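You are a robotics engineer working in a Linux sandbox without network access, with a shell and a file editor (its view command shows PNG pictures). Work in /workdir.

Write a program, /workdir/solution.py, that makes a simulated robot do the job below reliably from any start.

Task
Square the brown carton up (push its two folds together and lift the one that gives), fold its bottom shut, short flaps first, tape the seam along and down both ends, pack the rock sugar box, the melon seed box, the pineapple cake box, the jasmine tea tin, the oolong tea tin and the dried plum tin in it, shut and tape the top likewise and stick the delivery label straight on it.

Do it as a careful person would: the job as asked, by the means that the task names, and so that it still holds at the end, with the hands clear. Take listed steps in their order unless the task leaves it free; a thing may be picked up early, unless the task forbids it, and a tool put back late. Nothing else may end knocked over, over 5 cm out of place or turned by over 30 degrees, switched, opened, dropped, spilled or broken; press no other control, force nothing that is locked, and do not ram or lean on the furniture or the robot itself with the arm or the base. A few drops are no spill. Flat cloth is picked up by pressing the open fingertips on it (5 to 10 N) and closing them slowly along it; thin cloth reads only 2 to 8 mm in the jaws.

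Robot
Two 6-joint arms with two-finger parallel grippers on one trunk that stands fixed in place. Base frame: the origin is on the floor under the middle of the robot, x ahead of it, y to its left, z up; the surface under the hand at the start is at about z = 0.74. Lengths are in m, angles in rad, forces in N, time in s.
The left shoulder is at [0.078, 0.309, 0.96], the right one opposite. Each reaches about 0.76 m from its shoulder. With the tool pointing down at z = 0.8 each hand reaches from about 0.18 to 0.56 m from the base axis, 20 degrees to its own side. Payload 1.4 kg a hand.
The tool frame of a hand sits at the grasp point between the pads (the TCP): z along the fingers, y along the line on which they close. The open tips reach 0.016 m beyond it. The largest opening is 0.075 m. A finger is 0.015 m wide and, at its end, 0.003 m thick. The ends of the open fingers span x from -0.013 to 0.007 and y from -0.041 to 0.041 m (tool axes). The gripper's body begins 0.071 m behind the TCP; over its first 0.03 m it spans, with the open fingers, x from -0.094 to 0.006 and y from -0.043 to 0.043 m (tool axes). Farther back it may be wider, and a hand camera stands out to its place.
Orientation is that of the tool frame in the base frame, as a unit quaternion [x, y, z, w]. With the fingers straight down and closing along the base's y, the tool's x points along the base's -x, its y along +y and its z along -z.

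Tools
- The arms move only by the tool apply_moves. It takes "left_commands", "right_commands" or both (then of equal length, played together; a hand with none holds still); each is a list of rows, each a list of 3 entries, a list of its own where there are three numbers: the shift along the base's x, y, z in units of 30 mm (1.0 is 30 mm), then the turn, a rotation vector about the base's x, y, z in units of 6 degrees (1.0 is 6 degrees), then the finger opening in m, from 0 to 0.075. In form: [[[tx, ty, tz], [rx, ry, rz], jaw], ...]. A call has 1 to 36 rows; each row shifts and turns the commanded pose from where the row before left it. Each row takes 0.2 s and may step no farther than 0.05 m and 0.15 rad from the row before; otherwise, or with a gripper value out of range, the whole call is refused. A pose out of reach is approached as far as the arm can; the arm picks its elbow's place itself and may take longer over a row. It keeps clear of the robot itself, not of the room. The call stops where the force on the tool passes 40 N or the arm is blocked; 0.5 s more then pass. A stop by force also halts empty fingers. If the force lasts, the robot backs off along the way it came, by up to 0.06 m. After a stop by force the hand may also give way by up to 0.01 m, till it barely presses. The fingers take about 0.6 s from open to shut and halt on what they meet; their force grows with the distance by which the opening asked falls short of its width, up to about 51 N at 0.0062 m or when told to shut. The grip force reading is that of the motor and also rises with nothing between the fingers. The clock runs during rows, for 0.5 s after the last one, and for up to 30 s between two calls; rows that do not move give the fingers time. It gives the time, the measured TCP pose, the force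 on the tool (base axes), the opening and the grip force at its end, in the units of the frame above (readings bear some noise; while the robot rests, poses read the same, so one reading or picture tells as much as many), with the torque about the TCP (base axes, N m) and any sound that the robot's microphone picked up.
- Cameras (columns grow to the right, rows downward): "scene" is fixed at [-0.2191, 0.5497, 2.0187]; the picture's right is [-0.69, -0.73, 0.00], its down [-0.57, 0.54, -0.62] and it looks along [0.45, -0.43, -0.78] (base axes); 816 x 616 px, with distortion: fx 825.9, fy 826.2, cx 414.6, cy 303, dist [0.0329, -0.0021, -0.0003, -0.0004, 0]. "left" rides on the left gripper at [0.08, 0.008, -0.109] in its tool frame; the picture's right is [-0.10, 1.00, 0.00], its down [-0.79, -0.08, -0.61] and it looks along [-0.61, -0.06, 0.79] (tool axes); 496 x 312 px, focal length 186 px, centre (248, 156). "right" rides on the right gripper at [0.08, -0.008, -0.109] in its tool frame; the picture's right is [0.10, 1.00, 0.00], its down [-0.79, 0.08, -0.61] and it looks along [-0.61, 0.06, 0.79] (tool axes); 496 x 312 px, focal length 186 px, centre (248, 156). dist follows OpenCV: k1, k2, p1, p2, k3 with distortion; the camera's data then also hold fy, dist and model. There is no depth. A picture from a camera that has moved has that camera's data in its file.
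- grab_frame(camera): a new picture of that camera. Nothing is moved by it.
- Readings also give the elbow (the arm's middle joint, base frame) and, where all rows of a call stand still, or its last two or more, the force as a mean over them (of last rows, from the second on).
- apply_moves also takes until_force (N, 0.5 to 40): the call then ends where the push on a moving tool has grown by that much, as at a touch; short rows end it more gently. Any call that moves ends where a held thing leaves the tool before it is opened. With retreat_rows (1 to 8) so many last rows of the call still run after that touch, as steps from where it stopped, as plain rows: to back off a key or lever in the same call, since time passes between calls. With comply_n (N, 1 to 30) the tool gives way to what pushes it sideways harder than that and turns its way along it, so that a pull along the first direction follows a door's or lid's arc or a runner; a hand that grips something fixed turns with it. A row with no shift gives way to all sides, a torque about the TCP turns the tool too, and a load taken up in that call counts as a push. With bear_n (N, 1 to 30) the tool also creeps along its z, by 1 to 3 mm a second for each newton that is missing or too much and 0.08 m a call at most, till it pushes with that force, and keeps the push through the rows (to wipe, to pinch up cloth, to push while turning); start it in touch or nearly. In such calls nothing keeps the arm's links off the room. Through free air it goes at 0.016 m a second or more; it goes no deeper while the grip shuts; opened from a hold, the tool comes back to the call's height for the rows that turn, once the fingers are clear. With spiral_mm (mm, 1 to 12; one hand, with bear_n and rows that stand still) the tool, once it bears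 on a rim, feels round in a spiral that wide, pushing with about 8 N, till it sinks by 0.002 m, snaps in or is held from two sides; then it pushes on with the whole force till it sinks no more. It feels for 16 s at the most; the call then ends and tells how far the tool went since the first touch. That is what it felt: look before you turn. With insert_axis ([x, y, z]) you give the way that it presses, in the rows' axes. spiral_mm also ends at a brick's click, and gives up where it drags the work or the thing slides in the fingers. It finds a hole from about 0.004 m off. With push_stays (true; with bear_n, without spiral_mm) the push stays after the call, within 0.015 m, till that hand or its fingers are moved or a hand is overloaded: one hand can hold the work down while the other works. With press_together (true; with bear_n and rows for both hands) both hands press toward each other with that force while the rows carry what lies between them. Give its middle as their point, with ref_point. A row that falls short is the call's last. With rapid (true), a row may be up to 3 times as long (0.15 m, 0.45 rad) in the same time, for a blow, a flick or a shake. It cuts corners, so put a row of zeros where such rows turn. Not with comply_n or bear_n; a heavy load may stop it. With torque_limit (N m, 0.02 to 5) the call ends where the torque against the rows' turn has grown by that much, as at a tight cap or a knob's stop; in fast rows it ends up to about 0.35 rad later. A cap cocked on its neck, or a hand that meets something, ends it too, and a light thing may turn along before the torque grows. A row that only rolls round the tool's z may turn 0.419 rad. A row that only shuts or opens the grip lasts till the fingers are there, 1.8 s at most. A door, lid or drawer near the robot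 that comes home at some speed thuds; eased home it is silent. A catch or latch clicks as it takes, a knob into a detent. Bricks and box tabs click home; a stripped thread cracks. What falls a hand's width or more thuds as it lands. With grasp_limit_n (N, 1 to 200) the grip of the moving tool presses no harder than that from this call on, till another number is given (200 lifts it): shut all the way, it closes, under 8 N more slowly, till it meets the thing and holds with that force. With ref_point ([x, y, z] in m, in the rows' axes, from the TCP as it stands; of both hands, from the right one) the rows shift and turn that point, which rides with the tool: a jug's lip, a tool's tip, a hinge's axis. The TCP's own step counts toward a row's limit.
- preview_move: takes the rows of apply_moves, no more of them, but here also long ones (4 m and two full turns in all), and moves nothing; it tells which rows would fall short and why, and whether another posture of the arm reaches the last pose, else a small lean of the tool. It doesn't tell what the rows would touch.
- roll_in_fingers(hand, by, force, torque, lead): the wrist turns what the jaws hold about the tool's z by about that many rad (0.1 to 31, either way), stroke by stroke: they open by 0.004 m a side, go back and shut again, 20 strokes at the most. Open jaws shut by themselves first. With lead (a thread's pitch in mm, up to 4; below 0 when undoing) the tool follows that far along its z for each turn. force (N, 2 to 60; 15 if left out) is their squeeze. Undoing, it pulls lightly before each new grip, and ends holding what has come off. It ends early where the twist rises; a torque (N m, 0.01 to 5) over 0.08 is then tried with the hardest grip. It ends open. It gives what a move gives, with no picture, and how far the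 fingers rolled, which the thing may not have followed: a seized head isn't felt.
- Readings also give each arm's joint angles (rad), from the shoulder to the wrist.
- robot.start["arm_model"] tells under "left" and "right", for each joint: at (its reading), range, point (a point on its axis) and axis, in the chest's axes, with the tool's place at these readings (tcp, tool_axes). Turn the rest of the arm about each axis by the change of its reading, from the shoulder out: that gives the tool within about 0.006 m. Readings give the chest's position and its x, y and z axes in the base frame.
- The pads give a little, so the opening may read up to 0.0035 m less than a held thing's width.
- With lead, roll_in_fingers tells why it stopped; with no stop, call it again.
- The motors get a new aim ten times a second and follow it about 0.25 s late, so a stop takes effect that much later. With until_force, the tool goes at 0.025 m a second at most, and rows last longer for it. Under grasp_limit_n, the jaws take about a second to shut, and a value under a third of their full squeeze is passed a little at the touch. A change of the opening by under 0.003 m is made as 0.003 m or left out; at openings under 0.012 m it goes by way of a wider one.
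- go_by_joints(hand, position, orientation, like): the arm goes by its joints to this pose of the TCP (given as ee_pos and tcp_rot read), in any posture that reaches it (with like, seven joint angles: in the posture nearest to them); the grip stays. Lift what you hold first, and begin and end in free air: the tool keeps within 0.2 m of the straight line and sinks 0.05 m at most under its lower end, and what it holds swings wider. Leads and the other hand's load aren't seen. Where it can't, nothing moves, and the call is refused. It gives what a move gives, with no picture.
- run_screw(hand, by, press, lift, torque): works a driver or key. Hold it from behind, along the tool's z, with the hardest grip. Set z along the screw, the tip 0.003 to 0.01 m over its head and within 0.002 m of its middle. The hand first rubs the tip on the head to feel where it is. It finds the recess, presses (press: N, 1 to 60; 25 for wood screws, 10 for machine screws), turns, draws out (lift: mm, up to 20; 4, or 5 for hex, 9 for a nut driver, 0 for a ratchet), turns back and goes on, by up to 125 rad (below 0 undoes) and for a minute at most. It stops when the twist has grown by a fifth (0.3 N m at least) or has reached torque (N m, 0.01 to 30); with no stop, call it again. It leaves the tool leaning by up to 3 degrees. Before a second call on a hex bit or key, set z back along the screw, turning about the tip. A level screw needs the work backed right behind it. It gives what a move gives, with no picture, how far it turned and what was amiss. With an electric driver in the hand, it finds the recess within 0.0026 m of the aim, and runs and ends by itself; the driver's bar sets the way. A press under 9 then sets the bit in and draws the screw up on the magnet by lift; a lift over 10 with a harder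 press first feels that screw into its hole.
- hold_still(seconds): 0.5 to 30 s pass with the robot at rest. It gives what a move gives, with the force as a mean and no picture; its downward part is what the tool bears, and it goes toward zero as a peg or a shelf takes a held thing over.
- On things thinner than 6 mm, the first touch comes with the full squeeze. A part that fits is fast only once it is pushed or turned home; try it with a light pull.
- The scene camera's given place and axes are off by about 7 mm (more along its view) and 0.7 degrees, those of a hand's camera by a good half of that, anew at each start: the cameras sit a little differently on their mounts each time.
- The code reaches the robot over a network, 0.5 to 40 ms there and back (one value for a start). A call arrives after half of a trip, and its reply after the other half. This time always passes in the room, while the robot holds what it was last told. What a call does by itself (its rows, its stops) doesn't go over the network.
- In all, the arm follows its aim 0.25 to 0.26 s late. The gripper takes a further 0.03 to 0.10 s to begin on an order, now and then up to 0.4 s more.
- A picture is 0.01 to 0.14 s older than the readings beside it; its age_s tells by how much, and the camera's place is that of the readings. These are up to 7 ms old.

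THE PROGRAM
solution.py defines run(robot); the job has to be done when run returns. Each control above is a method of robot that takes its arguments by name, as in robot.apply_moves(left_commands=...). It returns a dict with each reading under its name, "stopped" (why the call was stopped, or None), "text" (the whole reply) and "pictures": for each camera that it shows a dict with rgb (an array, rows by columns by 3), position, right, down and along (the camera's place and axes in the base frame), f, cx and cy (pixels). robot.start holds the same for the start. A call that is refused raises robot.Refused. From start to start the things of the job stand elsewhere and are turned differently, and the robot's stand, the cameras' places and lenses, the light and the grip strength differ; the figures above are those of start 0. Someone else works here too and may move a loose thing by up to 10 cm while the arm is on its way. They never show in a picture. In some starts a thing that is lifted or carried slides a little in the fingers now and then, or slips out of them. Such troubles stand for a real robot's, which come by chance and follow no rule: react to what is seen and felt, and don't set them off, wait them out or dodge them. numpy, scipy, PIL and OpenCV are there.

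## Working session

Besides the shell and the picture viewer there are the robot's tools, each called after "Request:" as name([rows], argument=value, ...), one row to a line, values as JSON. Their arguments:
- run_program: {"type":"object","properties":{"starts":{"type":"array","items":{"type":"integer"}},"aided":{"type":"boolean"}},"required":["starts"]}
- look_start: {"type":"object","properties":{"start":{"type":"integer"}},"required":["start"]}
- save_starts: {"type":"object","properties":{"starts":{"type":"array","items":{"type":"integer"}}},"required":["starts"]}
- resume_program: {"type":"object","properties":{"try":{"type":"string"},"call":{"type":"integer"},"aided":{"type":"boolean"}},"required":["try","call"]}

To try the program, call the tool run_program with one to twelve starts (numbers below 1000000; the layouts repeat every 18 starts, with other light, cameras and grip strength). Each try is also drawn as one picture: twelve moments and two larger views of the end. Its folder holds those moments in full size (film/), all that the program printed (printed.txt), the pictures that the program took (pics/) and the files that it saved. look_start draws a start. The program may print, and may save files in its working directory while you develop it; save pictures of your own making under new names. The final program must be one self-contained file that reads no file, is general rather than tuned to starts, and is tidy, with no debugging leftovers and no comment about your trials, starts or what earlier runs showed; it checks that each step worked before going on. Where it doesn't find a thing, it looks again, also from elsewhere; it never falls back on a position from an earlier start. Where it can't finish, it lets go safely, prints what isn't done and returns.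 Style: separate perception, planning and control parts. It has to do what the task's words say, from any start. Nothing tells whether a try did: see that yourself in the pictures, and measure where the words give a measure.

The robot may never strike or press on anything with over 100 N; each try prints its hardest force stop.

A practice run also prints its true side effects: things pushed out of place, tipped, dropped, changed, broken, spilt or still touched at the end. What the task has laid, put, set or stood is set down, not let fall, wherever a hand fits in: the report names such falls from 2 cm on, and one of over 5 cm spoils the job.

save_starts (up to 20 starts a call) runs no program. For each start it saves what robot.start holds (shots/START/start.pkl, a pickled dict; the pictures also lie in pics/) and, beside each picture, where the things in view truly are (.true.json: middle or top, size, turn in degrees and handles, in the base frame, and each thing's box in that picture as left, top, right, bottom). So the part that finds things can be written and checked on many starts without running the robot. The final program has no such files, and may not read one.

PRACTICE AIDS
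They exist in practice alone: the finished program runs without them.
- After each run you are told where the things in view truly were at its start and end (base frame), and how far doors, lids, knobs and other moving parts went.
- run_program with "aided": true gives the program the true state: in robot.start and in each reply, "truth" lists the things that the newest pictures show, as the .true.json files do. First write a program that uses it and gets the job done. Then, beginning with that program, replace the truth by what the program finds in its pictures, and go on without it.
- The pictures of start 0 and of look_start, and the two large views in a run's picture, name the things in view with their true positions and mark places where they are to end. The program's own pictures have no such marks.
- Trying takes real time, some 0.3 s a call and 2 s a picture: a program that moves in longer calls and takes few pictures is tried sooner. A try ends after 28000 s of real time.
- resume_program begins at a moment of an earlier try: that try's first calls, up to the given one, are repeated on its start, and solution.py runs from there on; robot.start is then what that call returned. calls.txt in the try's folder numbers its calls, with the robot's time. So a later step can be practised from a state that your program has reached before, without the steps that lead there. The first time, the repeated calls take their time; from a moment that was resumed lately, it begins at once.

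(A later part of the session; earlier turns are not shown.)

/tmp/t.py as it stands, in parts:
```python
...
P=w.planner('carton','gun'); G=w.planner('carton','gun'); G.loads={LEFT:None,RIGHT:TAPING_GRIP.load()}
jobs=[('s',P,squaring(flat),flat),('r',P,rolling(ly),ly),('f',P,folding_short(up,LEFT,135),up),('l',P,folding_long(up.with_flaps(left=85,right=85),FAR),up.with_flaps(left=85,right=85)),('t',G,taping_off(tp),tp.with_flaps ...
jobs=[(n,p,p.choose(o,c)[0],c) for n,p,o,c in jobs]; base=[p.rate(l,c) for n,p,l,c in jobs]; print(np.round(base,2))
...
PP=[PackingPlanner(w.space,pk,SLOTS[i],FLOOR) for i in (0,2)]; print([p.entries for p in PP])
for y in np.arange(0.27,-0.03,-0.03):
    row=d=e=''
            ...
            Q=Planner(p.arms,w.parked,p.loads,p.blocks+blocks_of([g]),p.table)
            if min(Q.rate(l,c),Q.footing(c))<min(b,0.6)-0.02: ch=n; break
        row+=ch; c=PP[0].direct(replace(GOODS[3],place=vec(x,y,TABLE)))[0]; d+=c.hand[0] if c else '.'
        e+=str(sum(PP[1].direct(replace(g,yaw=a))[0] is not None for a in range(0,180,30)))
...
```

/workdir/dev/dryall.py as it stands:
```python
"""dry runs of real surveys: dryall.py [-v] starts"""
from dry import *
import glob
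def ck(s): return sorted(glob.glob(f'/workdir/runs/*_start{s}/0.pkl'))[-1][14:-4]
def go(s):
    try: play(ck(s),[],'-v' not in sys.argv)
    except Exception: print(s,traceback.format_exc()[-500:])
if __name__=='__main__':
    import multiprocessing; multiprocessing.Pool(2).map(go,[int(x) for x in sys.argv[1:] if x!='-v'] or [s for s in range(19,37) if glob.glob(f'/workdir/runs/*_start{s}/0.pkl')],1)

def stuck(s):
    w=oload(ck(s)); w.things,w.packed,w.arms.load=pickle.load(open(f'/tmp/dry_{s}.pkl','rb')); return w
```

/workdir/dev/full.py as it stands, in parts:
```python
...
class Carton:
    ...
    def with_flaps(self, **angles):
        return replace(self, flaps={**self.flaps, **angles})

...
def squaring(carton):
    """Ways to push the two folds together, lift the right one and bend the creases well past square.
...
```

```bash
cd /workdir && python3 - <<'EOF'
s=open('/tmp/t.py').read()
s=s.replace("min(b,0.6)-0.02","min(b,0.45)-0.02").replace("jobs=[('s',P,squaring(flat),flat),","jobs=[").replace(",up.with_flaps(**SHUT))]",",up.with_flaps(**SHUT)),('s',P,squaring(flat),flat)]").replace("replace(up,taped=True,flaps=SHUT,place=up.place) ","up.with_flaps(**SHUT)")
s=s.replace("np.arange(0.27,-0.03,-0.03)","np.arange(0.14,-0.03,-0.02)")
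s=s.replace("row+=ch;","row+=ch; continue;")
open('/tmp/t.py','w').write(s)
EOF
export OMP_NUM_THREADS=1; time python3 /tmp/t.py; sed -n 1,75p src/e_travel.py | grep -v '^$'
```

```text
[0.55 1.   0.39 0.53 0.72 0.76]
[[('right', 0)], [('right', 0)]]
 0.14 .......sss..rr..  
 0.12 .....sssss.rrrr.  
 0.10 .....ssssssrrrr.  
 0.08 ...ssssssssrrrr.  
 0.06 ...ssssssssrrrr.  
 0.04 ...sssstttsrrrr.  
 0.02 ...srrrrrrrrrrr.  
 0.00 ...rrrrrrrrrrr..  
-0.02 ...rrrrrrrrrrrs.  
# ======================================================================================
# Planning: free ways
# ======================================================================================
ROBOT_BODY = [standing_block(vec(0, 0), (0.31, 0.82, 0.9), foot=0), replace(MAST, half=MAST.half + 0.01), HEAD]
KEPT_OFF = [replace(block, half=block.half + 0.018) for block in ROBOT_BODY[:1]] + ROBOT_BODY[1:]   # nearer moves are refused
PARKED = vec(-0.55, -0.35, 1.55, 1.3, math.pi / 2, 0)
TRAVEL_MARGIN = 0.03
class Trouble(Exception):
    """A step didn't go as it should."""
def apart(balls, others):
    return (np.linalg.norm(balls[:, None, :3] - others[:, :3], axis=-1) - balls[:, 3:] - others[:, 3]).min()
def allowed(balls, others):
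    """How far a commanded posture is from being refused for coming near the robot's trunk or its other arm."""
    balls = balls[:-4]
    return min((KEPT_OFF[0].distance(balls[:, :3]) - balls[:, 3]).min() + 0.003, apart(balls, others) + 0.008)
class Space:
    """What one arm has to keep clear of; its fingers and its load may touch the work."""
    def __init__(self, arm, blocks, others=None, load=None, work=()):
        self.arm, self.others, self.load, self.work = arm, others, load, len(work)
        self.blocks = blocks = [*work, *blocks, *KEPT_OFF]
        self.middles = np.array([b.middle for b in blocks])
        self.halves = np.array([b.half for b in blocks])
        self.axes = np.array([b.axes for b in blocks])
        self.rounds = np.array([[b.is_round] for b in blocks])
    def clearance(self, q, jaw, fingers=True):
        """Least distance of the arm from anything; the fingers may be left out where they are to touch."""
        balls = self.arm.balls(q, jaw, self.load)[:-4]
        points, radii = balls[:, :3], balls[:, 3]
        gaps = box_distance((points[None] - self.middles[:, None]) @ self.axes, self.halves[:, None], self.rounds) - radii
        gaps[:self.work, :BOTH_FINGERS] = gaps[:self.work, BOTH_FINGERS + len(PALM_BALLS):-9] = 1
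        heights = points[:, 2] - radii - TABLE
        heights[CAMERA_BALL] += 0.01    # the camera is flatter than its ball
        least = np.vstack([gaps, heights])[:, 0 if fingers else TIP_BALLS:].min()
        least = min(least, (np.linalg.norm(points[:-3] - arm_base(self.arm.hand), axis=1) - radii[:-3]).min() - 0.082)
        return least if self.others is None else min(least, apart(balls, self.others))
def plan_travel(space, start, goal, jaw):
    """Joint postures from start to goal, with clear straight joint moves between them."""
    arm = space.arm
    ends = [(q, space.clearance(q, jaw) - 0.003) for q in (start, goal)]
    def is_clear(q):
        needed = min(TRAVEL_MARGIN, *(c + 0.04 * np.abs(q - end).max() for end, c in ends))
        return space.clearance(q, jaw) >= needed
    def is_free(a, b):
        steps = int(np.abs((b - a) * vec(1, 1, 1, 0.6, 0.6, 0.5)).max() / 0.025) + 2
        order = sorted(range(1, steps), key=lambda i: -(i & -i))
        return all(is_clear(a + (b - a) * i / steps) for i in order)
    if is_free(start, goal):
        return [start, goal]
    nodes = [start, goal, PARKED]
    for q in (start, goal):
        p, R = arm.pose(q)
        for back, up in ((0.04, 0), (0.08, 0), (0, 0.05), (0.04, 0.05), (0, 0.11), (0.08, 0.1), (0.04, 0.18)):
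            via, room = arm.joints(p - back * R[:, 2] + up * Z, R)
            if room > 0.02:
                nodes.append(via)
        nodes += [q - vec(0, lift, 0, 0, 0, 0) for lift in (0.15, 0.35, 0.7)]
    chance = np.random.default_rng(0)
    blocked, free = {(0, 1), (1, 0)}, set()
    for spread in (0.0, 0.2, 0.35, 0.6):
real	0m17.822s
user	0m17.677s
sys	0m0.049s
```

```bash
cd /workdir && wc -l src/*.py
```

```text
   125 src/a_geometry.py
   201 src/b_arm.py
   266 src/c_things.py
   294 src/d_vision.py
   335 src/d_wfind.py
   212 src/e_travel.py
   145 src/f0_plan.py
   220 src/f1_carton.py
   101 src/f2_flaps.py
   152 src/f3_tape.py
   139 src/f5_goods.py
    68 src/f6_label.py
   201 src/g_control.py
   236 src/h_work.py
   141 src/i_setup.py
   100 src/j_pack.py
    92 src/k_job.py
  3028 total
```

```bash
cd /workdir && cat src/k_job.py src/j_pack.py
```

```text
# ======================================================================================
# The job: the label, and the whole
# ======================================================================================

class Job(Packing):
    def label_planner(self):
        """A planner that keeps the carton off the label, but lets the fingers come near it."""
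        planner, feeder = self.planner(), self.things['feeder']
        planner.blocks = blocks_of([*self.others('carton', 'feeder'), replace(feeder, loaded=False)]) + self.fixtures
        return planner

    def place_for_label(self):
        """Put the carton where the label can be laid on it; returns the hand and its roll that take the label there."""
        feeder = self.things['feeder']
        for hand, roll in ((RIGHT, -90), (RIGHT, 90), (LEFT, -90), (LEFT, 90)):
            def work(carton):
                return [(taking_label(feeder, hand, roll), carton), (laying_label(carton, feeder, hand, roll), carton)]

            if self.planner('feeder', 'carton').choose(taking_label(feeder, hand, roll), feeder, 0.15)[0]:
                with contextlib.suppress(NoRoom):
                    self.make_room(work, vec(0.39, -0.1 - 0.12 * SIDE[hand], TABLE), -90 + 28 * SIDE[hand], 28, 0.3,
                                   self.label_planner())
                    return hand, roll
        raise Trouble('no way to bring the label to the carton')

    def lay_label(self):
        self.find('feeder', RIGHT)
        self.park()
        hand, roll = self.place_for_label()
        feeder = self.find('feeder', hand)
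        self.park()
        self.manoeuvre(taking_label(feeder, hand, roll), 'take the label', 'feeder')
        self.things['feeder'] = replace(feeder, loaded=False)
        legs, _ = self.planner().choose(laying_label(self.carton, feeder, hand, roll), self.carton, -0.5)
        if legs is None:
            raise Trouble('no way to lay the label')
        self.perform(legs[:1])
        if (colour_share(self.eyes.look(SCENE), feeder.label().top_spots(), 'white', self.others()) or 0) > 0.7:
            raise Trouble('the label is still on the feeder')
        self.perform(legs[1:])

    def see_label(self):
        views = []
        for view in self.views_of(self.carton.tape_spots()[0][0]):
            views.append(view)
            label = find_label(self.carton, views)
            if label is not None:
                return label
        raise Trouble('the label is not to be seen on the carton')

    def stick_label(self):
        feeder = self.things['feeder']
        if feeder.loaded or self.is_there(feeder.label()):
            self.things['feeder'] = replace(feeder, loaded=True)
            self.lay_label()
        self.manoeuvre(smoothing(self.see_label()), 'rub the label down')
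        carton = self.inspect()
        label = self.see_label()
        over = np.abs((label.solids()[0].block().corners() - carton.place) @ carton.axes()).max(axis=0)
        if abs(wrap(label.yaw - carton.yaw, 180)) > 8 or over[0] > HALF_LENGTH + 0.005 or over[1] > HALF_WIDTH + 0.005:
            print('The label does not lie quite straight on the top.')

    def let_go(self):
        """Draw both hands back and park them, as far as that can be done."""
        for hand in SIDE:
            with contextlib.suppress(Trouble):
                self.back_off(hand)
        for hand in SIDE:
            with contextlib.suppress(Trouble):
                self.park(hand)


def run(robot):
    job = Job(robot)
    steps = [('find the things', job.survey),
             ('square the carton up', job.square_up),
             ('stand it bottom up', job.stand_up),
             ('fold the short bottom flaps', job.fold_short_flaps),
             ('shut and tape the bottom', job.tape),
             ('turn the carton over', job.turn_over),
             ('pack the goods', job.pack),
             ('fold the short top flaps', job.fold_short_flaps),
             ('shut and tape the top', job.tape),
             ('put the tape gun back', job.put_gun_home),
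             ('stick the label on', job.stick_label)]
    for done, (_, step) in enumerate(steps):
        try:
            job.attempt(step)
        except Trouble as trouble:
            print(f'Stopped: {trouble}. Not done: ' + ', '.join(what for what, _ in steps[done:]) + '.')
            break
    job.let_go()
# ======================================================================================
# The job: packing
# ======================================================================================

GOOD_GRIP = 12      # newtons


class Packing(Setting):
    def place_for_packing(self):
        def work(carton):
            return [(entering(carton, slot, FLOOR + 0.04 * (slot.below is not None)), carton) for slot in SLOTS]

        self.make_room(work, vec(0.41, -0.19, TABLE), -12, 24, 0.3)

    def free_spots(self, good):
        spots = np.array([[x, y, TABLE] for x in np.arange(0.26, 0.58, 0.02) for y in np.arange(-0.15, 0.25, 0.02)])
        room = np.min([block.distance(spots + 0.02 * Z) for block in blocks_of(self.others(good.name)) + self.fixtures]
                      + [self.table.room_at(spots)], axis=0)
        return sorted(spots[room > 0.06], key=lambda spot: norm(spot - vec(0.38, 0, TABLE)))

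    def next_carry(self):
        """The next good's way into its slot or, if none has one, to a spot from where it has."""
        slot = SLOTS[len(self.packed)]
        level = FLOOR if slot.below is None else FLOOR + self.packed[slot.below].size[2]
        planner = PackingPlanner(self.space, self.carton, slot, level)
        goods = [self.things[good.name] for good in GOODS if good.name in self.things]
        for kinds in slot.kinds:
            fitting = [good for good in goods if good.is_round in kinds]
            carry = max(map(planner.direct, fitting), key=lambda pair: pair[1], default=[None])[0] or next(
                filter(None, (planner.by_way_of(good, self.free_spots(good)) for good in fitting)), None)
            if carry:
                return carry
        raise Trouble('no way to pack the ' + ' or the '.join(good.name for good in goods))

    def take(self, carry):
        arms, hand, good = self.arms, carry.hand, carry.good
        above, grasp = carry.taking
        width = (width_across(good, grasp) - 0.006, width_across(good, grasp) + 0.004)
        self.perform([move(hand, grasp.shifted(0.02 * Z), exact=True), move(hand, grasp, speed=0.05, exact=True, slack=0.008)])
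        if not width[0] < arms.grip(hand, 0, GOOD_GRIP) < width[1]:
            raise Trouble(f'the {good.name} is not between the fingers')
        arms.load[hand] = held(good, grasp)
        self.perform([move(hand, replace(grasp, jaw=0).shifted(0.012 * Z), replace(above, jaw=0), rows=3, width=width)])
        return width

    def carry(self, carry):
        """Take a good and set it down; if its way is blocked, put it back."""
        arms, hand, name = self.arms, carry.hand, carry.good.name
        width = self.take(carry)
        del self.things[name]
        try:
            self.perform([reach(hand, carry.setting[0]),
                          *(move(hand, w, exact=True, width=width, slack=0.012) for w in carry.setting[:-1]),
                          move(hand, carry.setting[-1], speed=0.04, width=width, slack=0.018)])
        except Trouble:
            self.things[name] = carry.good
            if width[0] < arms.width(hand) < width[1]:
                self.draw_back(hand)
                self.travel(hand, replace(carry.taking[0], jaw=0), name)
                arms.go(hand, *(replace(w, jaw=0) for w in carry.taking), speed=0.05)
            raise
        arms.load[hand] = None
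        if carry.packs:
            self.packed.append(carry.result)
        else:
            self.things[name] = carry.result
        arms.grip(hand, carry.leaving[0].jaw)
        arms.go(hand, *carry.leaving[1:], speed=0.06)
        if carry.packs and not self.is_there(carry.result):
            self.things[name] = self.packed.pop()
            raise Trouble(f'the {name} is not to be seen in the carton')

    def pack_one(self):
        """Make one carry. A good that is not where it was planned for is planned for anew."""
        for _ in range(4):
            self.park()
            self.refresh()
            carry = self.next_carry()
            self.travel(carry.hand, carry.taking[0])
            seen = self.find(carry.good.name, carry.hand, from_here=True)
            seen = replace(seen, yaw=carry.good.yaw + (0 if seen.is_round else wrap(seen.yaw - carry.good.yaw, 180)))
            if norm(seen.place - carry.good.place) < 0.012 and abs(seen.yaw - carry.good.yaw) < 12:
                if norm(self.arms.pose(carry.hand)[0] - carry.taking[0].p) > 0.03:
                    self.park(OTHER[carry.hand])
                    self.travel(carry.hand, carry.taking[0])
                return self.carry(replace(carry, good=seen, taking=[riding(w, carry.good, seen) for w in carry.taking]))
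        raise Trouble('the goods do not stay where they are seen')

    def pack(self):
        self.attempt(self.place_for_packing)
        for _ in range(4 * len(GOODS)):
            if len(self.packed) < len(GOODS):
                self.attempt(self.pack_one)
        if len(self.packed) < len(GOODS):
            raise Trouble('the goods are not all packed')
        for hand in SIDE:
            self.arms.grip(hand, OPEN, 200)
        self.attempt(self.inspect)
```

```bash
cd /workdir && cat src/h_work.py src/i_setup.py
```

```text
# ======================================================================================
# The job: looking and getting about
# ======================================================================================

MIDDLE = vec(0.39, -0.14, TABLE)        # where both hands work well on the carton
NAMES = ['carton', 'gun', 'feeder'] + [good.name for good in GOODS]
BEFORE_LOOKING = [standing_block(vec(0.5, -0.1), (0.9, 1.6, 0.09)), standing_block(vec(0.9, -0.3), (0.5, 1.2, 0.33)),
                  standing_block(vec(0.6, -0.9), (0.9, 0.5, 0.17))]


class Workplace:
    """The robot with what it knows of the things around it."""

    def __init__(self, robot):
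        self.arms = Arms(robot)
        self.eyes = Eyes(self.arms)
        self.things, self.packed = {}, []
        self.shapes = []        # those that the carton has gone through since it was last seen
        self.table, self.fixtures, self.gun_home = None, BEFORE_LOOKING, None
        scene = View.of(robot.start['pictures'][SCENE])
        self.scene_camera = scene.position
        self.parked = {hand: parking_posture(self.arms.arm[hand], scene, self.fixtures) for hand in SIDE}

    @property
    def carton(self):
        return self.things['carton']

    def others(self, *names):
        return [thing for name, thing in self.things.items() if name not in names]

    def space(self, hand, *without, extra=(), alone=False):
        """What a hand has to keep clear of, leaving out the named things."""
        return Space(self.arms.arm[hand], blocks_of([*self.others(*without), *extra]) + self.fixtures,
                     None if alone else self.arms.balls(OTHER[hand]), self.arms.load[hand])

    def travel_to(self, hand, q, jaw, *without):
        self.arms.by_joints(hand, plan_travel(self.space(hand, *without), self.arms.joints(hand), q, jaw), jaw)

    def travel(self, hand, waypoint, *without):
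        self.travel_to(hand, self.arms.arm[hand].joints(waypoint.p, waypoint.R)[0], waypoint.jaw, *without)

    def park(self, *hands):
        for hand in hands or SIDE:
            if norm(self.arms.joints(hand) - self.parked[hand]) > 0.15:
                self.travel_to(hand, self.parked[hand], self.arms.command[hand][2])

    def planner(self, name='carton', *without):
        """A planner for work on the named thing that begins with the arms parked."""
        return Planner(self.arms.arm, self.parked, self.arms.load,
                       blocks_of(self.others(name, *without)) + self.fixtures, self.table)

    def perform(self, legs, name='carton'):
        """Go through the legs of a manoeuvre, checking after each that the hands did as planned."""
        arms, felt = self.arms, dict.fromkeys(SIDE, 0.0)
        for leg in legs:
            if leg.after and name == 'carton':
                self.shapes += [self.carton, *passing(self.carton, leg.after)]
            chains = {hand: [w.shifted(felt[hand] * Z) for w in chain] for hand, chain in leg.chains.items()}
            ends = {hand: chain[-1] for hand, chain in chains.items()}
            if leg.speed:
                arms.follow(leg.speed, leg.rows, **chains)
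            if leg.exact or leg.level:
                arms.settle(ends, leg.level)
            for hand, waypoint in ends.items():
                if not leg.speed:
                    self.travel(hand, waypoint)
                if norm(arms.pose(hand)[0] - waypoint.p) > leg.slack:
                    raise Trouble(f'the {hand} hand is not where it should be')
                if leg.width and not leg.width[0] < arms.width(hand) < leg.width[1]:
                    raise Slipped(f'the {hand} hand does not hold what it should')
                if leg.feels:
                    felt[hand] += (arms.pose(hand)[0] - waypoint.p)[2]
            if leg.sound and not arms.heard(leg.sound):
                raise Trouble('the tape does not come off the roll')
            if leg.hold:
                arms.wait(leg.hold)
            if leg.after:
                self.things[name] = leg.after

    def manoeuvre(self, options, what, name='carton', floor=0.0):
        legs, _ = self.planner(name).choose(options, self.things[name], floor)
        if legs is None:
            raise Trouble(f'no way to {what}')
        self.perform(legs, name)

    def inspect(self, *guesses, looks=1):
        """See how the carton stands: as believed or as one of the guesses. Both hands must be free."""
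        carton, others, views = self.things['carton'], self.others('carton'), []
        target = carton.hull().middle
        for hand in (RIGHT, LEFT):
            self.park(OTHER[hand])
            q = watching(self.space(hand), target, self.scene_camera, self.arms.joints(hand))
            self.travel_to(hand, self.parked[hand] if q is None else q, OPEN)
            views += [self.eyes.look(hand), self.eyes.look(SCENE)]
            found = find_carton([carton, *guesses], views, others) if len(views) >= 2 * looks else None
            if found is not None:
                self.things['carton'], self.shapes = found, []
                self.park(hand)
                return found
        raise Trouble('the carton is not to be seen as it should be')

    def shoot_from(self, hand, q):
        self.travel_to(hand, q, OPEN)
        return self.eyes.shoot(hand)

    def find(self, name, hand, from_here=False):
        """Find a thing anew with a free hand's camera and the scene camera, and failing that from elsewhere."""
        thing, others, views = self.things[name], self.others(name), []
        target = thing.place + 0.03 * Z
        first = None if from_here else watching(self.space(hand), target, self.scene_camera, self.arms.joints(hand))
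        for turn_of_looking in range(4):
            if turn_of_looking:
                self.park(hand)
                hand = OTHER[hand] if self.arms.load[OTHER[hand]] is None else hand
                views.append(self.eyes.look(SCENE))
                first = next(reversed(varied_viewpoints(self.space(hand), [target] * turn_of_looking)), None)
            if first is not None:
                self.travel_to(hand, first, OPEN)
            views += [self.eyes.look(hand)] + [self.eyes.look(SCENE) for _ in range(not turn_of_looking)]
            found = find_again(thing, views, others)
            if found is not None:
                self.things[name] = found
                return found
        raise Trouble(f'the {name} is not to be seen')

    def views_of(self, spots, facing=Z):
        """Views of spots on a face, one after the other: the scene camera's, then those of the free hands."""
        self.park()
        yield self.eyes.look(SCENE)
        options = facing_viewpoints({hand: self.space(hand) for hand in SIDE}, spots, facing, self.others())
        for hand, q in options[:1] + options[len(options) // 3:][:1]:
            self.travel_to(hand, q, OPEN)
            view = self.eyes.look(hand)
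            self.park(hand)
            yield view

    def is_there(self, good):
        """Whether the top of a good, or the label, shows its colour where it is believed to be."""
        spots = good.top_spots()
        shares = (colour_share(view, spots, good.colour, self.others()) for view in self.views_of(spots))
        return any(share is not None and share > 0.25 for share in shares)

    def refresh(self):
        """Notice, in a picture of the whole table, which things have been moved."""
        view = self.eyes.look(SCENE)
        for name, thing in list(self.things.items()):
            outline = Outline(view, thing.solids() + hiding(self.others(name)), 3)
            if name != 'carton' and len(outline.pixels) > 10 and outline.share() < SURE:
                self.things[name] = find_again(thing, [view], self.others(name)) or thing

    def draw_back(self, hand):
        """Stop pushing, and draw the hand with what it holds back from whatever it is at."""
        arms = self.arms
        arms.relax(hand)
        for _ in range(2):
            space, here = self.space(hand), arms.here(hand)
            if space.clearance(arms.joints(hand), arms.width(hand)) < 0.02:
                ways = [[here.shifted(t * way) for t in (0.3, 0.6, 1)] for up in (0.07, 0.12, 0.2, 0.03)
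                        for way in (up * Z, up * Z - 0.04 * here.R[:, 2], -up * here.R[:, 2])]
                with contextlib.suppress(Trouble):
                    return arms.go(hand, *max(ways, key=lambda way: sum(min(0.3, merit(space, [w], True)) for w in way)),
                                   speed=0.06)

    def back_off(self, hand):
        """Let go, and draw the hand back."""
        arms = self.arms
        arms.load[hand] = None
        if arms.command[hand][2] == 0 and arms.width(hand) > 0.001:
            arms.go(hand, arms.here(hand, jaw=min(OPEN, arms.width(hand) + 0.02)), speed=0.03, rows=6)
        self.draw_back(hand)

    def attempt(self, step, *arguments, tries=4):
        """Do a step; after trouble, draw back, look again and go on from what is seen."""
        for left in reversed(range(tries)):
            try:
                if left < tries - 1:
                    self.recover()
                return step(*arguments)
            except Trouble as trouble:
                if not left:
                    raise
                print(f'Trying again: {trouble}.')

    def recover(self):
        self.arms.relax(*SIDE)
        for hand in SIDE:
            self.back_off(hand)
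        self.park()
        if self.things:
            self.refresh()
            self.inspect(*self.shapes, looks=2 if self.shapes else 1)

    def survey(self):
        """Find all the things, and learn how the arms and cameras truly stand."""
        self.park()
        shots = [self.eyes.shoot(SCENE)]
        known = find_on_table([shots[0].view], {})
        if 'carton' not in known:
            raise Trouble('the carton is not to be seen')
        carton = known['carton'].place
        goods = np.mean([known[g.name].place for g in GOODS if g.name in known] + [carton + vec(0.05, 0.33, 0)], axis=0)
        gun = known['gun'].place if 'gun' in known else carton + vec(0.04, -0.33, 0)
        feeder = known['feeder'].place if 'feeder' in known else carton + vec(0.22, 0.1, 0)
        between = (goods + carton) / 2
        targets = {LEFT: [goods, between, goods - 0.1 * X, (goods + feeder) / 2, between, goods + 0.1 * X, between, carton] + [goods] * 2,
                   RIGHT: [gun, (gun + carton) / 2, gun, (feeder + carton) / 2, carton] + [between, goods, between] * 2}
        for hand in SIDE:
            shots += [self.shoot_from(hand, q) for q in varied_viewpoints(self.space(hand), targets[hand])]
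            self.park(hand)
        for _ in range(2):
            calibration, known, agreed = calibrate(shots, known)
            views = [calibration.view(shot) for shot in shots]
            known = find_on_table(views, confirmed(known, views))
        if min(agreed[hand] for hand in SIDE) < 4:
            raise Trouble('the cameras do not agree with each other')
        missing = [name for name in NAMES if name not in known]
        if missing:
            raise Trouble('not to be seen: ' + ', '.join(missing))
        self.eyes.adopt(calibration)
        self.things, self.table = known, TableMap(views, known.values())
        self.fixtures = self.table.blocks()
        touches = [*self.touch_table(LEFT, goods, MIDDLE, between), *self.touch_table(RIGHT, between, MIDDLE, gun)]
        calibration, self.things, _ = calibrate(shots, known, touches)
        self.eyes.adopt(calibration)
        self.gun_home = self.things['gun']

    def touch_table(self, hand, *targets):
        """Bear on the table near each target; yields the hand with its joint readings there."""
        for touch in table_touches(self.space(hand), self.table, targets):
            above = touch.shifted(0.05 * Z, force=NONE)
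            self.perform([reach(hand, above), move(hand, above.shifted(-0.04 * Z), touch.shifted(-0.004 * Z), rows=4)])
            yield hand, self.arms.joints(hand)
            self.arms.go(hand, above.shifted(-0.045 * Z), above, rows=2)
        self.park(hand)


# ======================================================================================
# The job: setting the carton up, shutting and taping it
# ======================================================================================

TAPING_PLACE = vec(0.44, -0.14, TABLE)
FOLDED = {LEFT: 72, RIGHT: 45, FAR: 33, NEAR: 33}   # a flap that rests at this angle is folded well enough


class Setting(Workplace):
    """The steps that are done to the carton. Each goes on from what is seen, so that it can be tried again."""

    tape_begun = False      # whether the seam that is worked on may have some tape on it

    def make_room(self, work, place, yaw, leeway, enough, planner=None):
        """Slide the carton to where some work is comfortable, and on from there if it ends too far off."""
        for share in (1, 0.6, 0.3):
            station = (planner or self.planner()).station(self.carton, place, yaw, leeway, work, share * enough)
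            if station is self.carton:
                return
            for goal in self.planner().route(self.carton, station):
                self.manoeuvre(shifting(self.carton, moved_to(self.carton, goal)), 'move the carton')
                self.inspect()

    def square_up(self):
        if self.carton.lying and self.carton.shear < 68:
            self.make_room(lambda c: [(squaring(c), c)], MIDDLE - 0.02 * Y, -96, 20, 0.4)
            self.manoeuvre(squaring(self.carton), 'square the carton up')
            if self.inspect(*self.shapes).shear < 68:
                raise Trouble('the carton is not square yet')

    def roll(self):
        self.make_room(lambda c: [(rolling(c), c)], MIDDLE, -88, 20, 0.35)
        before = self.carton
        self.manoeuvre(rolling(before), 'roll the carton')
        if self.inspect(before).lying == before.lying:
            raise Trouble('the carton has not rolled')

    def stand_up(self):
        if self.carton.lying:
            self.square_up()
            self.roll()

    def turn_over(self):
        while self.carton.lying or not self.carton.taped:
            self.roll()

    def fold_short_flaps(self):
        """Goods under the right flap keep it from being bent in as far as the left one."""
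        farthest = {RIGHT: 92 if self.packed else 135, LEFT: 135}
        due = [side for side in farthest if self.carton.flaps[side] < FOLDED[side]]
        for i, side in enumerate(due):
            self.make_room(lambda c: [(folding_short(c, later, farthest[later]), c) for later in due[i:]],
                           MIDDLE + 0.03 * Y, -88, 25, 0.2 if i else 0.35)
            self.manoeuvre(folding_short(self.carton, side, farthest[side]), f'fold the {side} flap')
            if self.inspect().flaps[side] < FOLDED[side]:
                raise Trouble(f'the {side} flap has sprung back')

    def fold_long_flaps(self):
        due = [side for side in (FAR, NEAR) if self.carton.flaps[side] < FOLDED[side]]
        for i, side in enumerate(due):
            self.make_room(lambda c: [(folding_long(c, later), c) for later in due[i:]], TAPING_PLACE, -55, 32,
                           0.2 if i else 0.35)
            self.manoeuvre(folding_long(self.carton, side), f'fold the {side} flap')
            if self.inspect().flaps[side] < FOLDED[side]:
                raise Trouble(f'the {side} flap has sprung back')

    def slide_gun(self, goal):
        self.manoeuvre(nudging_gun(self.things['gun'], goal), 'turn the tape gun', 'gun')
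        self.park(RIGHT)
        self.find('gun', RIGHT)

    def take_gun(self):
        """Take the gun up for taping; returns how it lay."""
        arms = self.arms
        staging = gun_staging(self.planner('gun'), self.find('gun', RIGHT))
        if staging is not self.things['gun']:
            self.slide_gun(staging)
        self.manoeuvre(taking_gun(self.things['gun']), 'take the tape gun', 'gun')
        grasp, arms.load[RIGHT] = arms.here(RIGHT), TAPING_GRIP.load()
        self.perform([move(RIGHT, grasp.shifted(0.01 * Z), grasp.shifted(0.06 * Z), rows=4, width=HANDLE_WIDTH)])
        return self.things.pop('gun')

    def put_gun_down(self, gun):
        """Lay the gun back as it lay. If it has slipped out of the fingers, that is where to look for it."""
        arms, down = self.arms, TAPING_GRIP.waypoint(*gun.pose())
        if arms.width(RIGHT) < HANDLE_WIDTH[0] / 2:
            arms.load[RIGHT], self.things['gun'] = None, gun
            return
        self.park(LEFT)
        self.perform([reach(RIGHT, down.shifted(0.06 * Z)), move(RIGHT, down.shifted(0.012 * Z), rows=4, exact=True),
                      move(RIGHT, down.shifted(0.002 * Z), rows=4)])
        arms.load[RIGHT], self.things['gun'] = None, gun
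        self.perform([move(RIGHT, down, rows=4), release(RIGHT, replace(down, jaw=0.05)),
                      move(RIGHT, down.shifted(0.085 * Z, jaw=0.05))])

    def is_taped(self):
        """Whether tape shows all along the seam and down both ends."""
        for spots, facing in self.carton.tape_spots():
            covered = np.zeros(len(spots), bool)
            for view in self.views_of(spots, facing):
                covered |= tape_shown(view, self.carton, spots, facing)
                if covered.all():
                    break
            if covered.mean() < 0.8:
                return False
        return True

    def lay_tape(self):
        """With the gun in hand, run it over the seam. Where tape lies already, none is heard to come off the roll."""
        arms, sound = self.arms, None if self.tape_begun else 'rip'
        self.tape_begun, arms.sounds = True, []
        self.manoeuvre(taping_on(self.carton, sound), 'tape the seam')
        sunk = (on_seam(self.carton, up=ROLLER_RADIUS) - TAPING_GRIP.roller(*arms.pose(RIGHT)))[2]
        self.manoeuvre(taping_off(self.carton, sound, sunk), 'tape the left end', floor=-0.5)

    def tape(self):
        if not (self.carton.is_shut() and self.is_taped()):
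            self.fold_long_flaps()
            planner = self.planner('carton', 'gun')
            planner.loads = {LEFT: None, RIGHT: TAPING_GRIP.load()}
            self.make_room(lambda c: [(taping_on(c), c), (taping_off(c), c.with_flaps(**SHUT))], TAPING_PLACE, -46, 18, 0.45,
                           planner)
            gun = self.take_gun()
            try:
                self.lay_tape()
            except Trouble:
                self.draw_back(RIGHT)
                self.back_off(LEFT)
                raise
            finally:
                self.put_gun_down(gun)
            if not self.inspect(self.carton.with_flaps(near=55, far=55)).is_shut() or not self.is_taped():
                raise Trouble('the seam is not taped')
        self.tape_begun = False

    def put_gun_home(self):
        gun, home = self.find('gun', RIGHT), self.gun_home
        if norm(gun.place - home.place) > 0.025 or abs(wrap(gun.yaw - home.yaw)) > 18:
            self.slide_gun(home)
```

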